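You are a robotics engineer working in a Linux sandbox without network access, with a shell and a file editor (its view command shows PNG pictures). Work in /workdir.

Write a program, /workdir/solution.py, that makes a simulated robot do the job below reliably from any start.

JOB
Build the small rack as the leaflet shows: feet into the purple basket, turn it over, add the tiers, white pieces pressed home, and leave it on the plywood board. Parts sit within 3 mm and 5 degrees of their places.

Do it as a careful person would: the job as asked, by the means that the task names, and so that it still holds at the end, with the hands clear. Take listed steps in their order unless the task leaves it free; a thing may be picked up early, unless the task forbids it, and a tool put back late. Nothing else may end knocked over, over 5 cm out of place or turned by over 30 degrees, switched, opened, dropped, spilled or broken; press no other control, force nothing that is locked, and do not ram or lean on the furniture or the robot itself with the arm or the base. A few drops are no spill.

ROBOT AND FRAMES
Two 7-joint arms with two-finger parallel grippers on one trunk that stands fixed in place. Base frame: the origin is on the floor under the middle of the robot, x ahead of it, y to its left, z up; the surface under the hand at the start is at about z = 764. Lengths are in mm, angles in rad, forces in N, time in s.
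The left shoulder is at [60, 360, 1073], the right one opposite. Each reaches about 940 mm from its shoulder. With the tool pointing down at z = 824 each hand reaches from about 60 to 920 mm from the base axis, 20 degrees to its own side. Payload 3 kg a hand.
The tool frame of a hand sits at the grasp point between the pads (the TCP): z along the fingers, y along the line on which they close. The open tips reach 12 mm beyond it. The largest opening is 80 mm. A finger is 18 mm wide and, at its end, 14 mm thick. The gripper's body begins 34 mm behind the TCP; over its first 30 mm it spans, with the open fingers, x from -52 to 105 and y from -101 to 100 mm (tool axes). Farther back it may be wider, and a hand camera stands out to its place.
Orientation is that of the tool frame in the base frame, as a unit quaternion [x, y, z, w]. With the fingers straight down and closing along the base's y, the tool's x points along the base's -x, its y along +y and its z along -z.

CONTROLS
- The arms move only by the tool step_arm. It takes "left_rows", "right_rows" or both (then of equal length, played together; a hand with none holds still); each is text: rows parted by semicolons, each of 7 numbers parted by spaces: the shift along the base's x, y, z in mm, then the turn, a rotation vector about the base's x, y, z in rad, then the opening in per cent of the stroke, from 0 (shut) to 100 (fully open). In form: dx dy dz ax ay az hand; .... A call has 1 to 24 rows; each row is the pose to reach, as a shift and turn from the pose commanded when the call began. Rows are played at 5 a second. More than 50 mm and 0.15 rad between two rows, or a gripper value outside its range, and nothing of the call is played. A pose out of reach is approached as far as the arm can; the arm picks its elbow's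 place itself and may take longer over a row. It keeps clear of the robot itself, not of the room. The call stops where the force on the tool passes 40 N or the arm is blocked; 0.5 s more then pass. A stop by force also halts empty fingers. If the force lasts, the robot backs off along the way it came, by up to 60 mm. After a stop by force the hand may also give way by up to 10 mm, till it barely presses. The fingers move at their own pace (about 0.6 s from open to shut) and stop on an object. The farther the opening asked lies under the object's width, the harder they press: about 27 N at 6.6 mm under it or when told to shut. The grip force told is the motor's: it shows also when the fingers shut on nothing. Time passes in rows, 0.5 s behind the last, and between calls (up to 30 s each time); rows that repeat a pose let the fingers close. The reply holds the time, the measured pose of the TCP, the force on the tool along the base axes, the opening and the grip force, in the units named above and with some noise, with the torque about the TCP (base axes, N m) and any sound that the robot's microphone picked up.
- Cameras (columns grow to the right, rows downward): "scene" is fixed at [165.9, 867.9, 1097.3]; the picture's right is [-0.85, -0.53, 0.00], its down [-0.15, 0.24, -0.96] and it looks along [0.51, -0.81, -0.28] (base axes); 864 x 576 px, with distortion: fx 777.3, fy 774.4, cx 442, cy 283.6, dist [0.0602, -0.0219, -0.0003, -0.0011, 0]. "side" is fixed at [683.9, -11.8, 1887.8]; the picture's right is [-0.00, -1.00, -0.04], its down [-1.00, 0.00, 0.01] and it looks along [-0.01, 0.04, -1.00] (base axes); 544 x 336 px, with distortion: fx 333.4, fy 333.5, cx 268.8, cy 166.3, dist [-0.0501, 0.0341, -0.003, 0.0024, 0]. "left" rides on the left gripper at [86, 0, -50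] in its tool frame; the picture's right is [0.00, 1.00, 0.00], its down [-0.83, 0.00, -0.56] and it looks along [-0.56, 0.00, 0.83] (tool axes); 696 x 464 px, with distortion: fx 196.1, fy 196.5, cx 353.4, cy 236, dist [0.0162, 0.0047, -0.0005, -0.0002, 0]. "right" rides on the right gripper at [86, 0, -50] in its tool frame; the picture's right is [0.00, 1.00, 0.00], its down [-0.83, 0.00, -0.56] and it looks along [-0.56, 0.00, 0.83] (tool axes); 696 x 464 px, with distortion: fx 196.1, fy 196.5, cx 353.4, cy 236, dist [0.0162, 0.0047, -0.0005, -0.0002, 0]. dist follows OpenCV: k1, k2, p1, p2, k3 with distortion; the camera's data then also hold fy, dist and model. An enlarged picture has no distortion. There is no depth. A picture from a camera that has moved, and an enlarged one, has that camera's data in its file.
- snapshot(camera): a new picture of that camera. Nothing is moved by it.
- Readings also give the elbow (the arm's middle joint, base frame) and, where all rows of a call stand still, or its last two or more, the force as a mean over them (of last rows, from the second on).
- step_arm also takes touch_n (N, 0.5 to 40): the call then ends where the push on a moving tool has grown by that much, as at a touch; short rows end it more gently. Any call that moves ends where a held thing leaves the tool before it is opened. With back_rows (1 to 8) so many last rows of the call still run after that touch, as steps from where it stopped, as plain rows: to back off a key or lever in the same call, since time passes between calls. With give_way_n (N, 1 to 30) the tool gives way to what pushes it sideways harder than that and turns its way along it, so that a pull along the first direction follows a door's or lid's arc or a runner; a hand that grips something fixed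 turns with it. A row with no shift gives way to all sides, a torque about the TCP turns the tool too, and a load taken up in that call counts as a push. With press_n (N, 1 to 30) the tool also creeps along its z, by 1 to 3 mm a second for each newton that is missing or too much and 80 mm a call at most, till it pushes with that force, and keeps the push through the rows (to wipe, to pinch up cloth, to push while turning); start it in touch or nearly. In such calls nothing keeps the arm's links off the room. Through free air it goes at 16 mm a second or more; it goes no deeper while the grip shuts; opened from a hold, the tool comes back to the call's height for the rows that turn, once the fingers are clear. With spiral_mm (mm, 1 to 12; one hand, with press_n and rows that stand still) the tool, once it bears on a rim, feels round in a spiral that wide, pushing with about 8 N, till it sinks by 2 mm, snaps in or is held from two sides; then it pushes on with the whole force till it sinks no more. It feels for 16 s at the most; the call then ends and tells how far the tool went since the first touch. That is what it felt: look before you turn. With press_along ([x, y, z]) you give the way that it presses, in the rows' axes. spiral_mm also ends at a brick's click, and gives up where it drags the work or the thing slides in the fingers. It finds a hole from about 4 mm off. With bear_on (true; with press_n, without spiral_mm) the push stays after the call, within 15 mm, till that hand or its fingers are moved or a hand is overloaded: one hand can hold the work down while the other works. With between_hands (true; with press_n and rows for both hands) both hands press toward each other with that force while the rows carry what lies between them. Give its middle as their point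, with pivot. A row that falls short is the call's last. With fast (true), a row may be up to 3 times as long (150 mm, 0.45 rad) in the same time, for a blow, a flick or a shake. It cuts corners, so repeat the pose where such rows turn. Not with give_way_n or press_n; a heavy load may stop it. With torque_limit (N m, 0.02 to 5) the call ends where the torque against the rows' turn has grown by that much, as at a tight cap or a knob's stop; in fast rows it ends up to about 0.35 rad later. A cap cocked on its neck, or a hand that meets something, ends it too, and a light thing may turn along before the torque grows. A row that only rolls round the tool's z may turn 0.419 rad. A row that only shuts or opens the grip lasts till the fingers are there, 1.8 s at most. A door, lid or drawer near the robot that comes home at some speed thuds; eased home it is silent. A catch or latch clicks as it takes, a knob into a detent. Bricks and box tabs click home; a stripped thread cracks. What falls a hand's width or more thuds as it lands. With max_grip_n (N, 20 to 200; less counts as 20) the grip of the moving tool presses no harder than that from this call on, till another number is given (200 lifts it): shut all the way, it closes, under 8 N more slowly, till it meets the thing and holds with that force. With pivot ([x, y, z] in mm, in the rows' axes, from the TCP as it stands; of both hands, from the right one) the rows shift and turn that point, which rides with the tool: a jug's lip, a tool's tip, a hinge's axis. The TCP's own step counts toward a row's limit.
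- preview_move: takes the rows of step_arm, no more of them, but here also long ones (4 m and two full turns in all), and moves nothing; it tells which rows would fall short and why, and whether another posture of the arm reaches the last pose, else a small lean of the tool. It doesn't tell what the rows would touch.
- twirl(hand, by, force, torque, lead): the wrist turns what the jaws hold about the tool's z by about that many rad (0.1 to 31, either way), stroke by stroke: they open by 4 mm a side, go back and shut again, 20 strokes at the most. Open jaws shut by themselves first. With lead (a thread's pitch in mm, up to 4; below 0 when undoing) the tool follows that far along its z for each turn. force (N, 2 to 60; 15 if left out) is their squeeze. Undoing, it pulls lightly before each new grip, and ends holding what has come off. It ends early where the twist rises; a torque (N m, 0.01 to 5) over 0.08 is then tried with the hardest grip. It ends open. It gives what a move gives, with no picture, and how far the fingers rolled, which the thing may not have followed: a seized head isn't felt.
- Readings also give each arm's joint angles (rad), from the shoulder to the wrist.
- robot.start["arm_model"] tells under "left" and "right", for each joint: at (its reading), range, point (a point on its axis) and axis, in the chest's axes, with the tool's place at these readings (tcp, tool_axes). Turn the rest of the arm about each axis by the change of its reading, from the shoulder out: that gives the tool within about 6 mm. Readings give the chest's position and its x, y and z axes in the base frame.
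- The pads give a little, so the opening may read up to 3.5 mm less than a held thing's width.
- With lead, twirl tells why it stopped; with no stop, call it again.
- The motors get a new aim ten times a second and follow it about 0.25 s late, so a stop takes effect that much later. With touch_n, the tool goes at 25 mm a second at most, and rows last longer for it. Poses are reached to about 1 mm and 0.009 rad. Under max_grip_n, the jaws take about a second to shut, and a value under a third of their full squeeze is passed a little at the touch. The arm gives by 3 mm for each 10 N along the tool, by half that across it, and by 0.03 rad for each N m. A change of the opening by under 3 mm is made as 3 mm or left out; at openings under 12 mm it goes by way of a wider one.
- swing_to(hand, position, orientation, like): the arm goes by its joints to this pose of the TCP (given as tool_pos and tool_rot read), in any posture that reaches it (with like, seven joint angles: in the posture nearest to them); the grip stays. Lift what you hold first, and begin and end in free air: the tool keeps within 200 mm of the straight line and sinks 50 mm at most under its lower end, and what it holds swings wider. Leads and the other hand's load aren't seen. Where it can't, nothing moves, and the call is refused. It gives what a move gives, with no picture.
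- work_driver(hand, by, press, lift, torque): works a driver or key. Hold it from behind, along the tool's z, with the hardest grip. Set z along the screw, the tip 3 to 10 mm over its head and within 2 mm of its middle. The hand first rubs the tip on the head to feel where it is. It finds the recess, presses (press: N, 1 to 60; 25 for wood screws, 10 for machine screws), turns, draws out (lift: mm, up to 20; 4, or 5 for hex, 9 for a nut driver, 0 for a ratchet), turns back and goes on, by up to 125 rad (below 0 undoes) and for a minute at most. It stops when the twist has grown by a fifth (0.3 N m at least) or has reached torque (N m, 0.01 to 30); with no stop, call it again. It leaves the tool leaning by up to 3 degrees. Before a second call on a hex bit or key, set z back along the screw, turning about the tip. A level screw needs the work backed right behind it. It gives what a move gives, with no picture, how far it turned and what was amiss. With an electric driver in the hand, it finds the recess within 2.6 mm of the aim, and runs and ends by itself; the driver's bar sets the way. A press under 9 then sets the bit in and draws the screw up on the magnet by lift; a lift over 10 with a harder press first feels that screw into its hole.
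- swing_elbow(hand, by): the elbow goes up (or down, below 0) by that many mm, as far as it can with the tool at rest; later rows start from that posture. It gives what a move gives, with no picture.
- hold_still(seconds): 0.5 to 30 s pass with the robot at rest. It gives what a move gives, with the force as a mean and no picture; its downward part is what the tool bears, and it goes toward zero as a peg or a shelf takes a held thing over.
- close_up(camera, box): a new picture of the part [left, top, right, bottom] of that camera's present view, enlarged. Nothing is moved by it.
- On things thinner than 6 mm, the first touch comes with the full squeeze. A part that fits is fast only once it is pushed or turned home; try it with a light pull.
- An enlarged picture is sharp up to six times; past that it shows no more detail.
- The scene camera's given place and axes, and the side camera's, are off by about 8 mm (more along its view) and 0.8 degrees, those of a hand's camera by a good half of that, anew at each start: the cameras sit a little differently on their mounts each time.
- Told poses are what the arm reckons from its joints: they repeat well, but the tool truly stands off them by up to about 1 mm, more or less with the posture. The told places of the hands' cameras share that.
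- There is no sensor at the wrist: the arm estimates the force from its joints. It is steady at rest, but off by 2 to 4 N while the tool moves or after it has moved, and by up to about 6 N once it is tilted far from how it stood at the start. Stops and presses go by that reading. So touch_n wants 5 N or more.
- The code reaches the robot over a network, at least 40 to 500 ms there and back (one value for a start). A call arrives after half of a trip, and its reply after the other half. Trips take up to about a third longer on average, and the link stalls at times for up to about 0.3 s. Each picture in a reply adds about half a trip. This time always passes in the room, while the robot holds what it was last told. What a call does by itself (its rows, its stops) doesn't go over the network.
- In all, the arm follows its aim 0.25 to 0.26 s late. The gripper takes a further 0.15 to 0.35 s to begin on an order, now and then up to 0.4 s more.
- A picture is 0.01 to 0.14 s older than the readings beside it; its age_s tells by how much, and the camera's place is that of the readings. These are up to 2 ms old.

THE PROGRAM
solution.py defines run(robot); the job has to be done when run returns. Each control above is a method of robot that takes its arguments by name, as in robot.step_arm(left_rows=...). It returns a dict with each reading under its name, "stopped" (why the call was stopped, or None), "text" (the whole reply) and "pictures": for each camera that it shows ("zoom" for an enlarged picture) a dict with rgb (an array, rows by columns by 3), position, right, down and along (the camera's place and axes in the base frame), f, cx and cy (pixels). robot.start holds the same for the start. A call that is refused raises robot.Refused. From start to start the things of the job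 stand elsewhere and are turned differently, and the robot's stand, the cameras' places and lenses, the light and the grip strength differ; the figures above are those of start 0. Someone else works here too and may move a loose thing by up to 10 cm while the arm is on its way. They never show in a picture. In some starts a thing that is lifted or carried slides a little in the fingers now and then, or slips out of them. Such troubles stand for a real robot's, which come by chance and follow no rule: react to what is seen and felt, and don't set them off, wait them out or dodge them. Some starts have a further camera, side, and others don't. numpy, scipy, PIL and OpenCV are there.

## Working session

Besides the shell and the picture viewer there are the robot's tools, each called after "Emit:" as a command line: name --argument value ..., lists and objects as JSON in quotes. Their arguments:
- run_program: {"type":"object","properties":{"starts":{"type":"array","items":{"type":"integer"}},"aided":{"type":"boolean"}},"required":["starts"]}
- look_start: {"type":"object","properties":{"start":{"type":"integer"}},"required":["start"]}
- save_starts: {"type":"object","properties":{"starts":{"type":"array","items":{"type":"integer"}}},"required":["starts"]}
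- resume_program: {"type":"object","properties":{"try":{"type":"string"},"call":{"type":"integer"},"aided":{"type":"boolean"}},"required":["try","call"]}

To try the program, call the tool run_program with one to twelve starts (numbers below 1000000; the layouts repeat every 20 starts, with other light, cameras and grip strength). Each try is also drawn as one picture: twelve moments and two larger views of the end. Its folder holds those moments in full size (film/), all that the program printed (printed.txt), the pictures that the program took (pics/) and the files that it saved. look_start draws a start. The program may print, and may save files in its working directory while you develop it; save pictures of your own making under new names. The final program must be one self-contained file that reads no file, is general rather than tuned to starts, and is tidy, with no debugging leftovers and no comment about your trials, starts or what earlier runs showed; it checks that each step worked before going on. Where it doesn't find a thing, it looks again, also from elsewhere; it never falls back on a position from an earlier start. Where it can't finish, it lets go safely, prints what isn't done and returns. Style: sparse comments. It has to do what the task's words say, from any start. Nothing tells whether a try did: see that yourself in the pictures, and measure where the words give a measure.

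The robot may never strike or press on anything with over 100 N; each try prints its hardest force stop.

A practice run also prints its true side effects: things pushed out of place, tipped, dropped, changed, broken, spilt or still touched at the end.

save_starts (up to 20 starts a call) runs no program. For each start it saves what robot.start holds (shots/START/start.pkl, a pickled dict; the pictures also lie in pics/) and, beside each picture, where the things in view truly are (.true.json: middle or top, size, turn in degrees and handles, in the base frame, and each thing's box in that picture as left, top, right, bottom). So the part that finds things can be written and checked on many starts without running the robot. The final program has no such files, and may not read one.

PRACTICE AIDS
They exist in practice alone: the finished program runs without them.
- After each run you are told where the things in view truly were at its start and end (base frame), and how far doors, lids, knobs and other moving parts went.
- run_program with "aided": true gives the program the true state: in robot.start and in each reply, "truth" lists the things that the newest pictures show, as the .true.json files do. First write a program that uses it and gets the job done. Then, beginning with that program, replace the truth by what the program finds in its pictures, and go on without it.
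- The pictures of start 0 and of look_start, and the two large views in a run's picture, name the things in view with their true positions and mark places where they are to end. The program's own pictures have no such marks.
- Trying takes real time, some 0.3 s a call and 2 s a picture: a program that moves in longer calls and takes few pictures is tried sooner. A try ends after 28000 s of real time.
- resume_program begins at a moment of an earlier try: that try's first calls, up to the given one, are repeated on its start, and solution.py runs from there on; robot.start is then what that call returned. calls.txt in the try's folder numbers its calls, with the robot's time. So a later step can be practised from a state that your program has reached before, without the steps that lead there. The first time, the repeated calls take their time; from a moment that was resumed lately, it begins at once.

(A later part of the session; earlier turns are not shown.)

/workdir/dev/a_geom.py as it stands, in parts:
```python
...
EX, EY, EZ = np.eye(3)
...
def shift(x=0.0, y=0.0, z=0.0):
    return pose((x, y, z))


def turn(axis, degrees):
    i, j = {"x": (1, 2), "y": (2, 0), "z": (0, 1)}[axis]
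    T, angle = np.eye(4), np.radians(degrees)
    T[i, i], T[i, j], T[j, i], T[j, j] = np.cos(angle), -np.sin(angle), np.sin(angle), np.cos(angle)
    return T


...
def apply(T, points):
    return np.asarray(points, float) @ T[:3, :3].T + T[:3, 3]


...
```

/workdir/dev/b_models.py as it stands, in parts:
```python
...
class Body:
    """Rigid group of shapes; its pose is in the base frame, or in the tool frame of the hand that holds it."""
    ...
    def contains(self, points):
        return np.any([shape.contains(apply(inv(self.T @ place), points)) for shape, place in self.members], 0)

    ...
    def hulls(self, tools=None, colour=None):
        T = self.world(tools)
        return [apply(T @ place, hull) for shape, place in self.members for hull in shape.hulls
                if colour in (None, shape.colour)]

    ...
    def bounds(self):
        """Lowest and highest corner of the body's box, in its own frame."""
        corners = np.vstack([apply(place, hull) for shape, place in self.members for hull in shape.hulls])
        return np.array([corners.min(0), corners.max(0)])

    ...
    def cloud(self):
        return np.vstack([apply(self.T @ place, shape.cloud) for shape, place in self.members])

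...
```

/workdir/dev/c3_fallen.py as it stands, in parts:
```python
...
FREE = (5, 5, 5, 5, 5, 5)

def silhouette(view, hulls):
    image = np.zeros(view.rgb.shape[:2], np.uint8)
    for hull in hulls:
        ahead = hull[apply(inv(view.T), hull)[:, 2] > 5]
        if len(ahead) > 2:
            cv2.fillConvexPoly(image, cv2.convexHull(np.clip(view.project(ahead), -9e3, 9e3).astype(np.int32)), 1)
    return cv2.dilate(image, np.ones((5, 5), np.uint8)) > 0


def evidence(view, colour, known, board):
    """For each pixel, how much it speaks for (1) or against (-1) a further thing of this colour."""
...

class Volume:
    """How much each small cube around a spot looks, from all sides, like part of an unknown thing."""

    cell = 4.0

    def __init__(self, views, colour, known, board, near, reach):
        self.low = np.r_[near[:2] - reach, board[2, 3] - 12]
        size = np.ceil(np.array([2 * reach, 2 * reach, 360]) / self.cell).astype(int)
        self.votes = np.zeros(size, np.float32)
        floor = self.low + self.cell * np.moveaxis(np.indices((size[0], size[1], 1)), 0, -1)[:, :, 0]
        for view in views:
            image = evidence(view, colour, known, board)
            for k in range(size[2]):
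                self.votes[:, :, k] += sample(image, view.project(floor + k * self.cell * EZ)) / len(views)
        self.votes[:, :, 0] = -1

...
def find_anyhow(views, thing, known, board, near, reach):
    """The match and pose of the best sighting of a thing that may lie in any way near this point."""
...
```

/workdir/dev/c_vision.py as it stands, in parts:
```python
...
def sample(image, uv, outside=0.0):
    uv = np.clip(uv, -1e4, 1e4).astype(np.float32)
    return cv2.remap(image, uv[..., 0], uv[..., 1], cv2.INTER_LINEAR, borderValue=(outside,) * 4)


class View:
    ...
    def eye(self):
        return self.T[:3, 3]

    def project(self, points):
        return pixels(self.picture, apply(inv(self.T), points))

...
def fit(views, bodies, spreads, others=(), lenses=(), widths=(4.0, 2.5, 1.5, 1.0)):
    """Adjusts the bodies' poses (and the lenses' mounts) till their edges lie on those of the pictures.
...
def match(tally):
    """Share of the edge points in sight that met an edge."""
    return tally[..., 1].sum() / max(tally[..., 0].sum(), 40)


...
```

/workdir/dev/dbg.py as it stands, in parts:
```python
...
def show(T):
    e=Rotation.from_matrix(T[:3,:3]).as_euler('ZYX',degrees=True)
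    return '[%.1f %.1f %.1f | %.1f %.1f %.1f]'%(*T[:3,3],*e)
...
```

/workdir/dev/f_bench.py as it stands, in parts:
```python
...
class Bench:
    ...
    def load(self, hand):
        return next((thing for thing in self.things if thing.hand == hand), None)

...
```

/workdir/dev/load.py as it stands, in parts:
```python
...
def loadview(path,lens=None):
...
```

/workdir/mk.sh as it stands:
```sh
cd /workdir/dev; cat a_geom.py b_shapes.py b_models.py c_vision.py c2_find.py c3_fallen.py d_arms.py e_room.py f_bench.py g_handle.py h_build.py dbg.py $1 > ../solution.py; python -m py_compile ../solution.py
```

View /workdir/tmp/m.png

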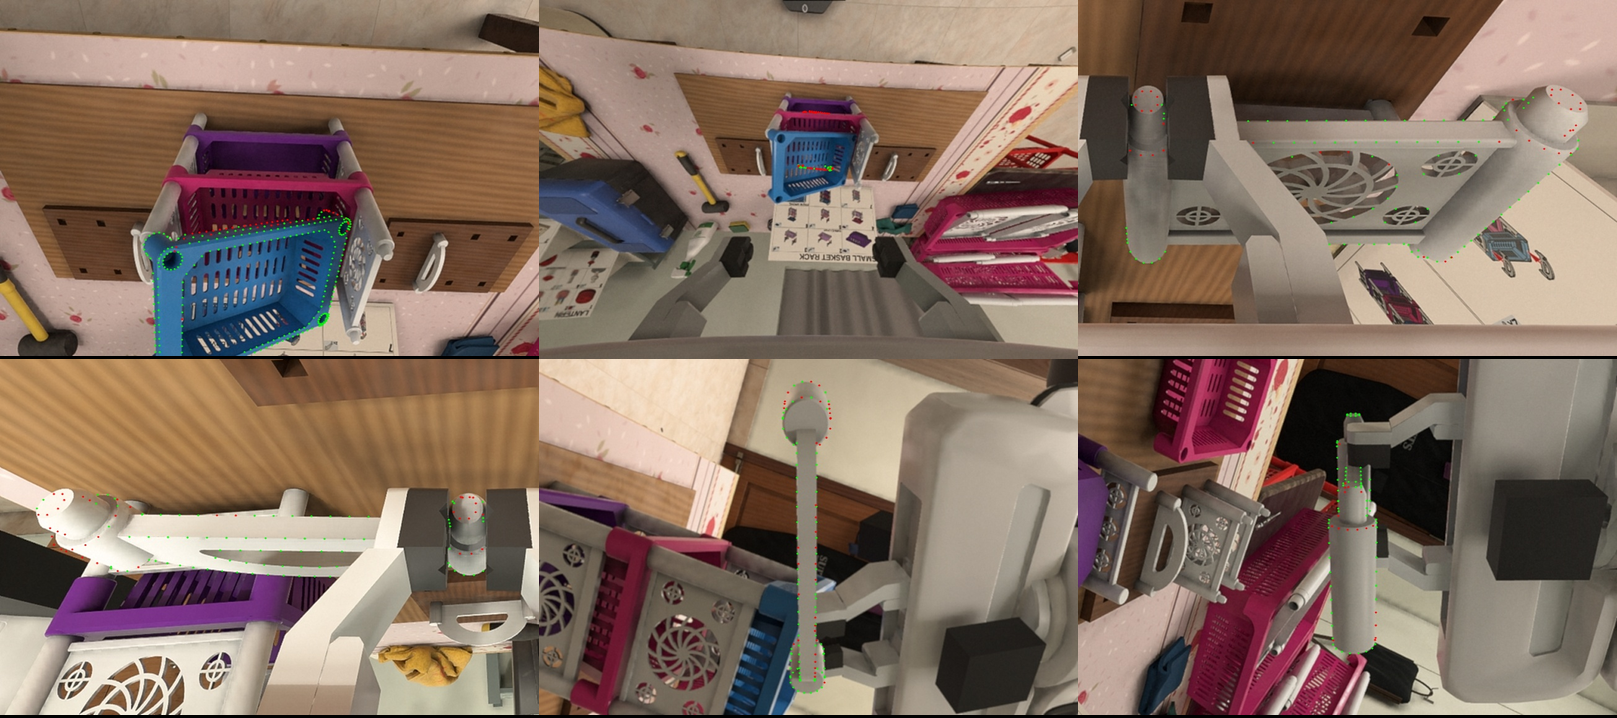

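```bash
cd /workdir; python - <<'E'
import re,glob,numpy as np
for f in sorted(glob.glob('runs/01[4-6]*/log.txt')):
    if 'start13' in f: continue
    out={'l':[],'r':[]}; mx={'l':0,'r':0}
    for l in open(f):
        m=re.match(r'\s+#(\d+) t\d+ (.) p\[(.*?)\].* q\[(.*?)\]',l)
        if not m: continue
        p=np.array(m[3].split(),float); q=np.array(m[4].split(),float); mx[m[2]]=max(mx[m[2]],abs(q[0]))
        if abs(p[0]-380)<3 and abs(p[2]-1172)<4: out[m[2]].append('%d/%d/%d'%tuple(q[:3]))
    print(f[5:16],mx); print('  L',' '.join(out['l'][:12])); print('  R',' '.join(out['r'][:12]))
import pickle
s=pickle.load(open('shots/0/start.pkl','rb')); print(np.degrees(s['arm_model']['left']['range']).round().tolist()); print(s['arm_model']['left']['axis'],s['arm_model']['left']['point'])
E
grep -n " r p" runs/016_start2/log.txt | sed -n '14,34p' | cut -c1-175
```

```text
014_start25 {'l': np.float64(87.0), 'r': np.float64(56.0)}
  L -21/-36/-6 -87/-53/41 -24/-36/-3 -10/-37/-13 1/-39/-22 2/-39/-23 9/-42/-28
  R 6/-44/-5 19/-46/-15 27/-48/-21 6/-44/-6 14/-45/-12 21/-46/-17 22/-47/-17
014_start30 {'l': np.float64(82.0), 'r': np.float64(50.0)}
  L -19/-34/-10 -82/-45/37 -20/-34/-9 -8/-36/-18 -24/-34/-6 -11/-35/-16 3/-39/-26 -11/-35/-16 -17/-35/-12 7/-40/-30
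  R 7/-44/-3 13/-45/-8 24/-46/-16 25/-47/-17 27/-46/-18 -2/-44/3 -27/-48/21 -25/-48/20 -48/-56/34 -44/-54/31
015_start24 {'l': np.float64(152.0), 'r': np.float64(65.0)}
  L -26/-34/-5 -144/57/134 -130/69/131 -63/-38/25 -57/-37/20 -46/-34/11
  R 3/-44/0 15/-45/-9 36/-49/-24 27/-47/-18 28/-47/-19 28/-47/-18
015_start27 {'l': np.float64(145.0), 'r': np.float64(52.0)}
  L 38/-58/-49 -57/-33/18 -66/-35/25 -55/-33/17
  R 9/-43/-1 21/-44/-10 20/-44/-10 28/-45/-16
015_start30 {'l': np.float64(82.0), 'r': np.float64(49.0)}
  L -19/-34/-10 -82/-45/37 -20/-34/-9 -9/-36/-18 -20/-34/-9 -2/-37/-23
  R 7/-44/-3 13/-44/-8 24/-46/-16 26/-47/-17 32/-48/-21 14/-45/-8
015_start36 {'l': np.float64(53.0), 'r': np.float64(49.0)}
  L -11/-39/-10 8/-43/-24 -53/-41/21 -18/-38/-5 1/-41/-19 13/-44/-28 11/-43/-26 14/-44/-28
  R 0/-44/-5 9/-45/-11 15/-46/-15 9/-45/-11 20/-47/-19 22/-47/-21 24/-47/-22 10/-45/-12
016_start0/ {'l': np.float64(44.0), 'r': np.float64(46.0)}
  L -10/-41/-8 10/-44/-23 6/-43/-20 -43/-42/17 -7/-41/-10 14/-45/-25 17/-46/-27 -18/-40/-2 1/-42/-16 12/-45/-24
  R -4/-43/-5 9/-45/-14 -7/-43/-3 -8/-43/-2 -8/-43/-2 0/-43/-8 8/-45/-14 -6/-43/-3 25/-49/-26 18/-47/-21
016_start1/ {'l': np.float64(145.0), 'r': np.float64(100.0)}
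  L -21/-38/-3 -1/-41/-17 -47/-40/17 -14/-39/-8 94/57/-138 113/46/-149 114/46/-149 113/46/-149 58/-74/-46 0/-41/-18 6/-42/-23
  R 0/-44/-5 16/-46/-16 8/-44/-11 19/-47/-19 20/-47/-19 65/-70/-42 18/-47/-18 19/-46/-18 -1/-44/-4 -16/-44/7 -32/-47/19 62/-68/-41
016_start2/ {'l': np.float64(61.0), 'r': np.float64(164.0)}
  L -21/-34/-8 -28/-34/-3 -45/-35/11 -61/-37/23 -29/-34/-1 -23/-34/-7 -39/-34/6 -30/-34/-1
  R 7/-44/-3 18/-45/-11 117/66/-140 76/-72/-42 36/-49/-24 26/-47/-17 28/-47/-18 28/-47/-19
[[-164.0, 164.0], [-99.0, 99.0], [-164.0, 164.0], [6.0, 174.0], [-164.0, 164.0], [-33.0, 179.0], [-209.0, 119.0]]
[[0.0, 0.0, -1.0], [0.3006, 0.9537, 0.0], [-0.0104, 0.0033, -0.9999], [0.3711, 0.9286, -0.0008], [-0.8056, 0.3223, 0.4972], [0.3715, 0.9284, 0.0], [-0.0003, 0.0002, 1.0]] [[60.0, 360.0, 0.0], [60.0, 360.0, 0.0], [63.3, 359.0, 316.0], [139.9, 328.4, 315.1], [487.3, 189.4, 195.7], [487.3, 189.4, 195.7], [569.1, 156.7, 88.8]]
140:      #111 t231 r p[ 531.  -96. 1078.] e[ 0.8  0.2 -0.2] a[-0.1 -0.3  0.1] F[-0. -3.  3.] gap39.2 st409 w[ 82.  77. -71.] q[ 68.   3. -59. 131.  83.  79. -63.] 
142:      #113 t236 r p[ 522.  -11. 1057.] e[ 0.7 -0.1  0.1] a[-0.2 -0.   0.2] F[-1. -5.  4.] gap39.2 st418 w[ 91.  70. -70.] q[ 75.  10. -56. 129.  95.  76. -65.] 
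144:      #115 t240 r p[ 520.    4. 1052.] e[-0.1 -0.5 -0.2] a[ 0.  -0.   0.2] F[ 0. -2.  3.] gap39.2 st420 w[ 93.  68. -70.] q[ 75.  11. -54. 129.  97.  75. -65.] 
145:      #116 t242 r p[ 518.   28. 1046.] e[ 0.3 -0.3  0.4] a[-0.1 -0.   0.2] F[-0. -4.  4.] gap39.2 st427 w[ 96.  66. -70.] q[ 75.  13. -52. 127. 100.  74. -65.] 
146:      #117 t244 r p[ 518.   28. 1046.] e[ 0.9 -0.2  0.5] a[ 0.  -0.   0.2] F[ 0. -4.  5.] gap13.8 st428 w[ 96.  67. -70.] q[ 75.  14. -52. 127. 100.  74. -65.] 
152:      #122 t257 r p[ 504.    7. 1040.] e[ 0.5 -0.2 -0.3] a[ 0.3 -0.1 -0.3] F[ 2. -0.  6.] gap13.8 st587 w[ 70. 123. -32.] q[ 44.  48. -35.  91.  93. 142. -26.] 
161:      #130 t273 r p[ 504.    7. 1040.] e[ 0.1 -0.1 -0.2] a[ 0.3 -0.1  0.1] F[ 0. -3.  8.] gap30.8 st588 w[ 70. 124. -32.] q[ 44.  48. -34.  90.  93. 142. -26.] 
162:      #131 t275 r p[ 574.  -45. 1018.] e[-0.1 -0.6 -0.6] a[ 0.2 -0.1 -0.2] F[ 0. -2.  5.] gap30.8 st644 w[ 68. 129. -28.] q[ 32.  59. -33.  73.  96. 146. -20.] 
163:      #132 t279 r p[ 380. -346. 1172.] e[ 0.2  0.7 -0.3] a[0.1 0.1 0.5] F[-1.  0.  1.] gap30.8 st384 w[ 0. 81.  2.] q[ 117.   66. -140.  140.   36.   98.  -39.] 
200:      #159 t336 r p[ 534. -166. 1156.] e[-0.3 -0.1  0.5] a[-0.1  0.2  0.1] F[-2. -2.  7.] gap40.0 st402 w[81. 84. 34.] q[ 130.   10. -133.  132.   86.   92.   44.] 
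202:      #161 t338 r p[ 534.  -84. 1135.] e[-0.   0.5  0.2] a[-0.5  0.2 -0. ] F[-0. -3.  4.] gap40.0 st402 w[93. 80. 29.] q[ 132.    5. -123.  133.   94.   83.   40.] 
204:      #163 t341 r p[ 534.  -69. 1134.] e[-0.2 -0.4  0.4] a[-0.   0.2  0. ] F[-2. -2.  4.] gap40.0 st404 w[95. 79. 29.] q[ 132.    4. -121.  132.   95.   81.   40.] 
205:      #164 t343 r p[ 534.  -44. 1132.] e[-0.2  0.2  0.1] a[-0.   0.2  0. ] F[ 1. -4.  5.] gap40.0 st409 w[98. 76. 29.] q[ 133.    2. -118.  131.   96.   77.   39.] 
206:      #165 t345 r p[ 534.  -45. 1132.] e[-0.  -0.   0.3] a[-0.   0.2  0. ] F[ 2. -4.  6.] gap9.2 st409 w[98. 76. 29.] q[ 133.    2. -118.  131.   96.   77.   39.] 
211:      #170 t357 r p[ 512.   68. 1011.] e[ 0.5 -0.1  0.3] a[-0.  -0.4 -0.3] F[2. 0. 1.] gap9.2 st582 w[ 41.  80. -14.] q[ 160.  -45. -114.   99.    4.   68.   13.] 
212:      #171 t359 r p[505. 106. 970.] e[ 12.  -60.6  83.8] a[  6.3  34.2 -37.2] F[-0.  0.  2.] gap9.2 st596 w[ 24.  70. -24.] q[164. -77. -91.  92. -53.  84.  22.] EXTRA ['r
214:      #173 t361 r p[504. 106. 969.] e[ 11.8 -60.9  82.7] a[  6.5  33.5 -37.2] F[ 0. -0.  1.] gap9.2 st594 w[ 24.  69. -24.] q[164. -75. -92.  92. -52.  82.  21.] EXTRA ['r
216:      #175 t365 r p[505. 106. 968.] e[ 12.3 -60.6  82.4] a[  6.3  33.6 -36.6] F[1. 1. 0.] gap9.2 st596 w[ 24.  69. -25.] q[164. -76. -92.  92. -52.  83.  21.] EXTRA ['righ
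218:      #177 t367 r p[505. 106. 968.] e[ 12.3 -60.6  82.5] a[  6.5  32.9 -36.6] F[-0. -0.  1.] gap9.2 st594 w[ 23.  68. -25.] q[164. -75. -92.  92. -52.  83.  21.] EXTRA ['r
221:      #179 t375 r p[ 505.    7. 1033.] e[0.8 0.1 0.2] a[-0.1  0.1 -0.1] F[-1. -2.  3.] gap9.2 st372 w[109.  49. -43.] q[ 129.  -65. -104.  136.  -71.   -7.   86.] 
230:      #187 t390 r p[ 505.    7. 1032.] e[ 0.7 -0.2 -0.3] a[ 0.1 -0.   0. ] F[-1. -4.  2.] gap32.1 st371 w[109.  49. -43.] q[ 129.  -66. -104.  136.  -71.   -7.   86.] 
```

```bash
cd /workdir; cp solution.py tmp/sol_inject.py; cat > solution.py <<'E'
import numpy as np
def run(robot):
    s=robot.start
    print(np.degrees(s['right_joint angles']).round(), s['right_tool_pos'], s['right_elbow'], s['t'])
    try:
        r=robot.swing_to(hand='right',position=list(s['right_tool_pos']),orientation=list(s['right_tool_rot']),like=[0,-0.7,0,2.3,0,1.4,0])
        print(np.degrees(r['right_joint angles']).round(), r['right_tool_pos'], r['right_elbow'], r['t'], r['stopped'], r['text'][:300])
    except robot.Refused as e: print('refused',e)
E
sed -n '131,136p' runs/016_start2/calls.txt | cut -c1-100
```

```text
131 275.2 s step_arm
132 279.2 s step_arm
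133 281.2 s swing_elbow
134 285.3 s step_arm
135 285.7 s close_up
136 288.0 s step_arm
```

Emit:
resume_program --try "016_start2" --call 134 --aided true

```text
start 2: the program ran to its end; ended at 292 s after 1 calls; force stops 0; side effects: mr foot2 is still touched; picture: runs/017_start2/film.png
truly, at the start (base frame, mm): plywood board top [635.0, 210.0, 772.0], turned -90.0 degrees; purple basket middle [655.0, 210.0, 795.0], turned -90.0 degrees; small pink basket middle [547.0, 485.0, 795.0], turned -90.0 degrees; small blue basket middle [547.0, -65.0, 795.0], turned -90.0 degrees; small foot panel middle [715.0, 385.0, 801.0], turned -90.0 degrees; small foot panel middle [715.0, 35.0, 801.0], turned -90.0 degrees; small side panel middle [715.0, 505.0, 821.0], turned -90.0 degrees; small side panel middle [715.0, -85.0, 821.0], turned -90.0 degrees; small side panel middle [715.0, 565.0, 821.0], turned -90.0 degrees; small side panel middle [715.0, -145.0, 821.0], turned -90.0 degrees; arched handle middle [715.0, 445.0, 800.0], turned -90.0 degrees; arched handle middle [715.0, -25.0, 800.0], turned -90.0 degrees; rack parts board middle [635.0, 210.0, 774.0], turned -90.0 degrees; rack leaflet middle [963.0, 148.0, 897.0], turned -92.0 degrees
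truly, at the end (base frame, mm): plywood board top [635.0, 210.0, 772.0], turned -90.0 degrees; purple basket middle [656.0, 211.0, 795.0], turned -90.0 degrees; small pink basket middle [547.0, 485.0, 795.0], turned -90.0 degrees; small blue basket middle [547.0, -65.0, 795.0], turned -90.0 degrees; small foot panel middle [656.0, 296.0, 816.0], turned -90.0 degrees; small foot panel middle [654.0, 126.0, 861.0], turned -90.0 degrees; small side panel middle [715.0, 505.0, 821.0], turned -90.0 degrees; small side panel middle [715.0, -85.0, 821.0], turned -90.0 degrees; small side panel middle [715.0, 565.0, 821.0], turned -90.0 degrees; small side panel middle [715.0, -145.0, 821.0], turned -90.0 degrees; arched handle middle [715.0, 445.0, 800.0], turned -90.0 degrees; arched handle middle [715.0, -25.0, 800.0], turned -90.0 degrees; rack parts board middle [635.0, 210.0, 774.0], turned -90.0 degrees; rack leaflet middle [963.0, 148.0, 897.0], turned -92.0 degrees
truly, parts that move: right tool box catch turns from 0 (shut) to 100 (open) degrees: 0 at the start, 0 to 0 on the way, 0 at the end
[ 156.   47. -161.  142.   14.   83.  -13.] [380.6, -346.2, 1171.9] [-90.9, -261.9, 1346.0] 285.3
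[ -9. -44.   8. 143.   6.  81.  -4.] [380.1, -346.0, 1172.0] [-99.0, -322.9, 1355.9] 291.8 None t: 291.8
left_tool_pos: [641.2, 126.2, 878.5]
left_tool_rot: [0.004, 0.998, -0.001, 0.06]
left_contact_force: [0.6, 1.1, -0.5]
left_moment: [-0.19, -0.02, -0.13]
left_finger_gap: 5.1
left_gripper_force: 26.8
left_joint angles: [0.527, 0.452, -0.141, 2.016, 0.031, 0.565, 0.37]
left_elbow: [249.0, 263
```

```bash
cd /workdir; cat > tmp/t7.py <<'E'
exec(open('/workdir/dev/load.py').read())
def LOG(*a): print(*a)
d='/workdir/runs/016_start1/'
def views(n): return [loadview(glob.glob(d+'v%03d_*.pkl'%k)[0]) for k in range(n,n+4)]
T=shift(513.7,68.3,1016.1)@turn('z',-105.7)@turn('y',-34.3)@turn('x',19.4)
for n,near,reach in ((84,None,100),(172,None,100)):
    V=views(n); things=V[0].things; blue=[t for t in things if t.name=='blue'][0]; known=[t for t in things if t is not blue]
    near=apply(T,blue.bounds().mean(0))
    print([(v.eye.round(),round(v.picture['f'])) for v in V])
    b=Body('blue',T); print('at truth',match(fit(V,[b],[FREE],known)),show(b.T), fit(V,[b],[FREE],known)[0].tolist())
    s,R=find_anyhow(V,blue,known,V[0].board,near,reach); print(s,show(R))
    b=Body('blue',shift(577.7,33.3,873.3)@turn('z',11.8)@turn('y',67.1)@turn('x',-160.7)); print('false',fit(V,[b],[FREE],known)[0].tolist())
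    pts=b.cloud()[::7]; print(np.any([k.contains(pts) for k in known],0).mean())
    pts=Body('blue',T).cloud()[::7]; print(np.any([k.contains(pts) for k in known],0).mean())
E
python tmp/t7.py
```

```text
[(array([ 442.,  152., 1276.]), 196), (array([ 476.,   50., 1305.]), 196), (array([ 343.,   46., 1256.]), 196), (array([ 460.,  -55., 1276.]), 196)]
at truth 0.9181338028169014 [513.6 67.9 1015.7 | -105.7 -34.4 19.3] [[268.0, 254.0], [278.0, 255.0], [308.0, 276.0], [282.0, 261.0]]
  trials blue [0.25 0.26 0.32 0.28 0.27 0.23 0.25 0.26 0.23 0.33]
0.36595174262734587 [666.8 76.8 848.5 | -18.5 -21.2 -67.2]
false [[161.0, 106.0], [199.0, 168.0], [104.0, 64.0], [125.0, 44.0]]
0.030448717948717948
0.0008012820512820513
[(array([ 412.,  225., 1368.]), 196), (array([ 435.,  138., 1394.]), 196), (array([ 330.,  121., 1341.]), 196), (array([ 408.,   55., 1368.]), 196)]
at truth 0.9228650137741047 [513.4 67.6 1016.1 | -105.7 -34.5 18.5] [[231.0, 222.0], [274.0, 246.0], [305.0, 275.0], [279.0, 266.0]]
  trials blue [0.3  0.31 0.2  0.39 0.32 0.36 0.19 0.3  0.35 0.47]
0.48775292864749736 [591.4 81.6 887.0 | -9.1 47.1 -124.6]
false [[176.0, 130.0], [177.0, 117.0], [122.0, 87.0], [153.0, 113.0]]
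0.036057692307692304
0.0008012820512820513
```

```bash
cd /workdir; cp -r dev tmp/dev_v2; python - <<'E'
import re
def sub(f,a,b,n=1):
    s=open('dev/'+f).read(); assert s.count(a)>=1,(f,a); open('dev/'+f,'w').write(s.replace(a,b) if n==0 else s.replace(a,b,n))
sub('c3_fallen.py','''class Volume:
''','''def depth_behind(view, known):
    """For each pixel, the distance beyond which a known thing is in the way."""
    depths = np.full(view.rgb.shape[:2], 2000, np.float32)
    for hull in (hull for body in known for hull in body.hulls(view.tools)):
        depths[silhouette(view, [hull], 1) & (depths > (far := np.linalg.norm(hull - view.eye, axis=1).max()))] = far
    return depths


class Volume:
''')
sub('c3_fallen.py','def silhouette(view, hulls):','def silhouette(view, hulls, spread=5):')
sub('c3_fallen.py','np.ones((5, 5), np.uint8)) > 0','np.ones((spread, spread), np.uint8)) > 0')
sub('c3_fallen.py','''            image = evidence(view, colour, known, board)
            for k in range(size[2]):
                self.votes[:, :, k] += sample(image, view.project(floor + k * self.cell * EZ)) / len(views)
''','''            image = np.dstack([evidence(view, colour, known, board), depth_behind(view, known)])
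            for k in range(size[2]):
                layer = floor + k * self.cell * EZ
                vote, depth = np.moveaxis(sample(image, view.project(layer)), -1, 0)
                hidden = (depth > 0) & (np.linalg.norm(layer - view.eye, axis=2) > depth)
                self.votes[:, :, k] += np.where(hidden, -0.15, vote) / len(views)
''')
E
python tmp/t7.py; cat tmp/t2.py
```

```text
[(array([ 442.,  152., 1276.]), 196), (array([ 476.,   50., 1305.]), 196), (array([ 343.,   46., 1256.]), 196), (array([ 460.,  -55., 1276.]), 196)]
at truth 0.9181338028169014 [513.6 67.9 1015.7 | -105.7 -34.4 19.3] [[268.0, 254.0], [278.0, 255.0], [308.0, 276.0], [282.0, 261.0]]
exec(open('/workdir/dev/load.py').read())
exec(open('/workdir/dev/mock.py').read().split("os.makedirs")[0])
import glob,re,gc
TR=[]
def LOG(*a): TR.append(a)
ims=[]; SCENES=[]
for run in sys.argv[1:]:
    n=int(run.split('start')[1]); board=pickle.load(open('runs/%s/board.pkl'%run,'rb'))['board']; extra=[]
    B=Builder(Robot(n)); B.board=board; B.level=board[2,3]; B.ground=Relief.ground(board,true_bodies(n)[3:])
    for l in open('runs/%s/log.txt'%run):
        if not l.startswith('DROPPED'): continue
        w=l.replace('[',' ').split(); kind=w[1]; near=np.array(w[2:5],float); k=int(w[-1])
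        views=[loadview(glob.glob('runs/%s/v%03d_*.pkl'%(run,k+i))[0]) for i in range(4)]
        known=[b for b in views[0].things if not b.hand]+extra; t=time.time(); TR.clear()
        b=Body(kind,pose(near))
        sh,b.T=find_anyhow(views,b,known,board,near,210); t1=time.time()-t
        B.things=known+[b]; b.fallen=True
        target=shift(board[0,3]-75,board[1,3]-30,844)@turn('z',90)@STEPS[2].place
        ways=B.ways_to_take(b); pl=B.placing(b,target); direct=sum(pl(w.hand,w.grip)[0]<np.inf for w in ways)
        ho=None if direct or not ways else B.handover(b,ways,target)
        print(run[4:],k,kind,np.sort(TR[0][2])[-3:],round(sh,2),show(b.T),'ways',len(ways),direct,ho and (round(ho[0]),ho[1].hand,show(ho[1].grip.T),show(ho[2].T)),'t %.0f %.0f'%(t1,time.time()-t))
        SCENES.append((n,board,[(q.name,q.T) for q in B.things],sh))
        if sh>0.6: extra.append(b)
        v=max(views,key=lambda v:len(v.visible_edges(b,known)[0]))
        im=overlay(v,[b],known,2.0); c=(v.project(b.corners().mean(0))*2).astype(int); im=cv2.getRectSubPix(im,(400,400),(float(c[0]),float(c[1]))); ims.append(cv2.resize(im,(310,310),interpolation=cv2.INTER_AREA))
        del views; gc.collect()
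while len(ims)%5: ims.append(ims[0]*0)
cv2.imwrite('tmp/m.png',np.vstack([np.hstack(ims[i:i+5]) for i in range(0,len(ims),5)]))
pickle.dump(SCENES,open('tmp/scenes.pkl','wb'))Traceback (most recent call last):
  File "/workdir/tmp/t7.py", line 11, in <module>
    s,R=find_anyhow(V,blue,known,V[0].board,near,reach); print(s,show(R))
        ~~~~~~~~~~~^^^^^^^^^^^^^^^^^^^^^^^^^^^^^^^^^^^^
  File "c3_fallen.py", line 102, in find_anyhow
  File "c3_fallen.py", line 48, in __init__
  File "c3_fallen.py", line 33, in depth_behind
UnboundLocalError: cannot access local variable 'far' where it is not associated with a value
```

```bash
cd /workdir; python - <<'E'
def sub(f,a,b,n=1):
    s=open('dev/'+f).read(); assert s.count(a)>=1,(f,a); open('dev/'+f,'w').write(s.replace(a,b) if n==0 else s.replace(a,b,n))
sub('c3_fallen.py','''        depths[silhouette(view, [hull], 1) & (depths > (far := np.linalg.norm(hull - view.eye, axis=1).max()))] = far
''','''        np.minimum(depths, np.linalg.norm(hull - view.eye, axis=1).max(), depths, where=silhouette(view, [hull], 1))
''')
E
cat > dev/ed.py <<'E'
def sub(f,a,b,n=1):
    s=open('/workdir/dev/'+f).read(); assert s.count(a)>=1,(f,a); open('/workdir/dev/'+f,'w').write(s.replace(a,b) if n==0 else s.replace(a,b,n))
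E
time python tmp/t7.py
```

```text
[(array([ 442.,  152., 1276.]), 196), (array([ 476.,   50., 1305.]), 196), (array([ 343.,   46., 1256.]), 196), (array([ 460.,  -55., 1276.]), 196)]
at truth 0.9181338028169014 [513.6 67.9 1015.7 | -105.7 -34.4 19.3] [[268.0, 254.0], [278.0, 255.0], [308.0, 276.0], [282.0, 261.0]]
  trials blue [0.92 0.59 0.49 0.92 0.6  0.72 0.49 0.4  0.39 0.49]
0.920774647887324 [513.6 67.9 1015.8 | -105.7 -34.4 19.3]
false [[161.0, 106.0], [199.0, 168.0], [104.0, 64.0], [125.0, 44.0]]
0.030448717948717948
0.0008012820512820513
[(array([ 412.,  225., 1368.]), 196), (array([ 435.,  138., 1394.]), 196), (array([ 330.,  121., 1341.]), 196), (array([ 408.,   55., 1368.]), 196)]
at truth 0.9228650137741047 [513.4 67.6 1016.1 | -105.7 -34.5 18.5] [[231.0, 222.0], [274.0, 246.0], [305.0, 275.0], [279.0, 266.0]]
  trials blue [0.92 0.93 0.63 0.59 0.63 0.61 0.51 0.67 0.56 0.54]
0.9292929292929293 [513.4 67.6 1016.1 | -105.6 -34.5 18.4]
false [[176.0, 130.0], [177.0, 117.0], [122.0, 87.0], [153.0, 113.0]]
0.036057692307692304
0.0008012820512820513
real	0m17.742s
user	0m17.662s
sys	0m0.404s
```

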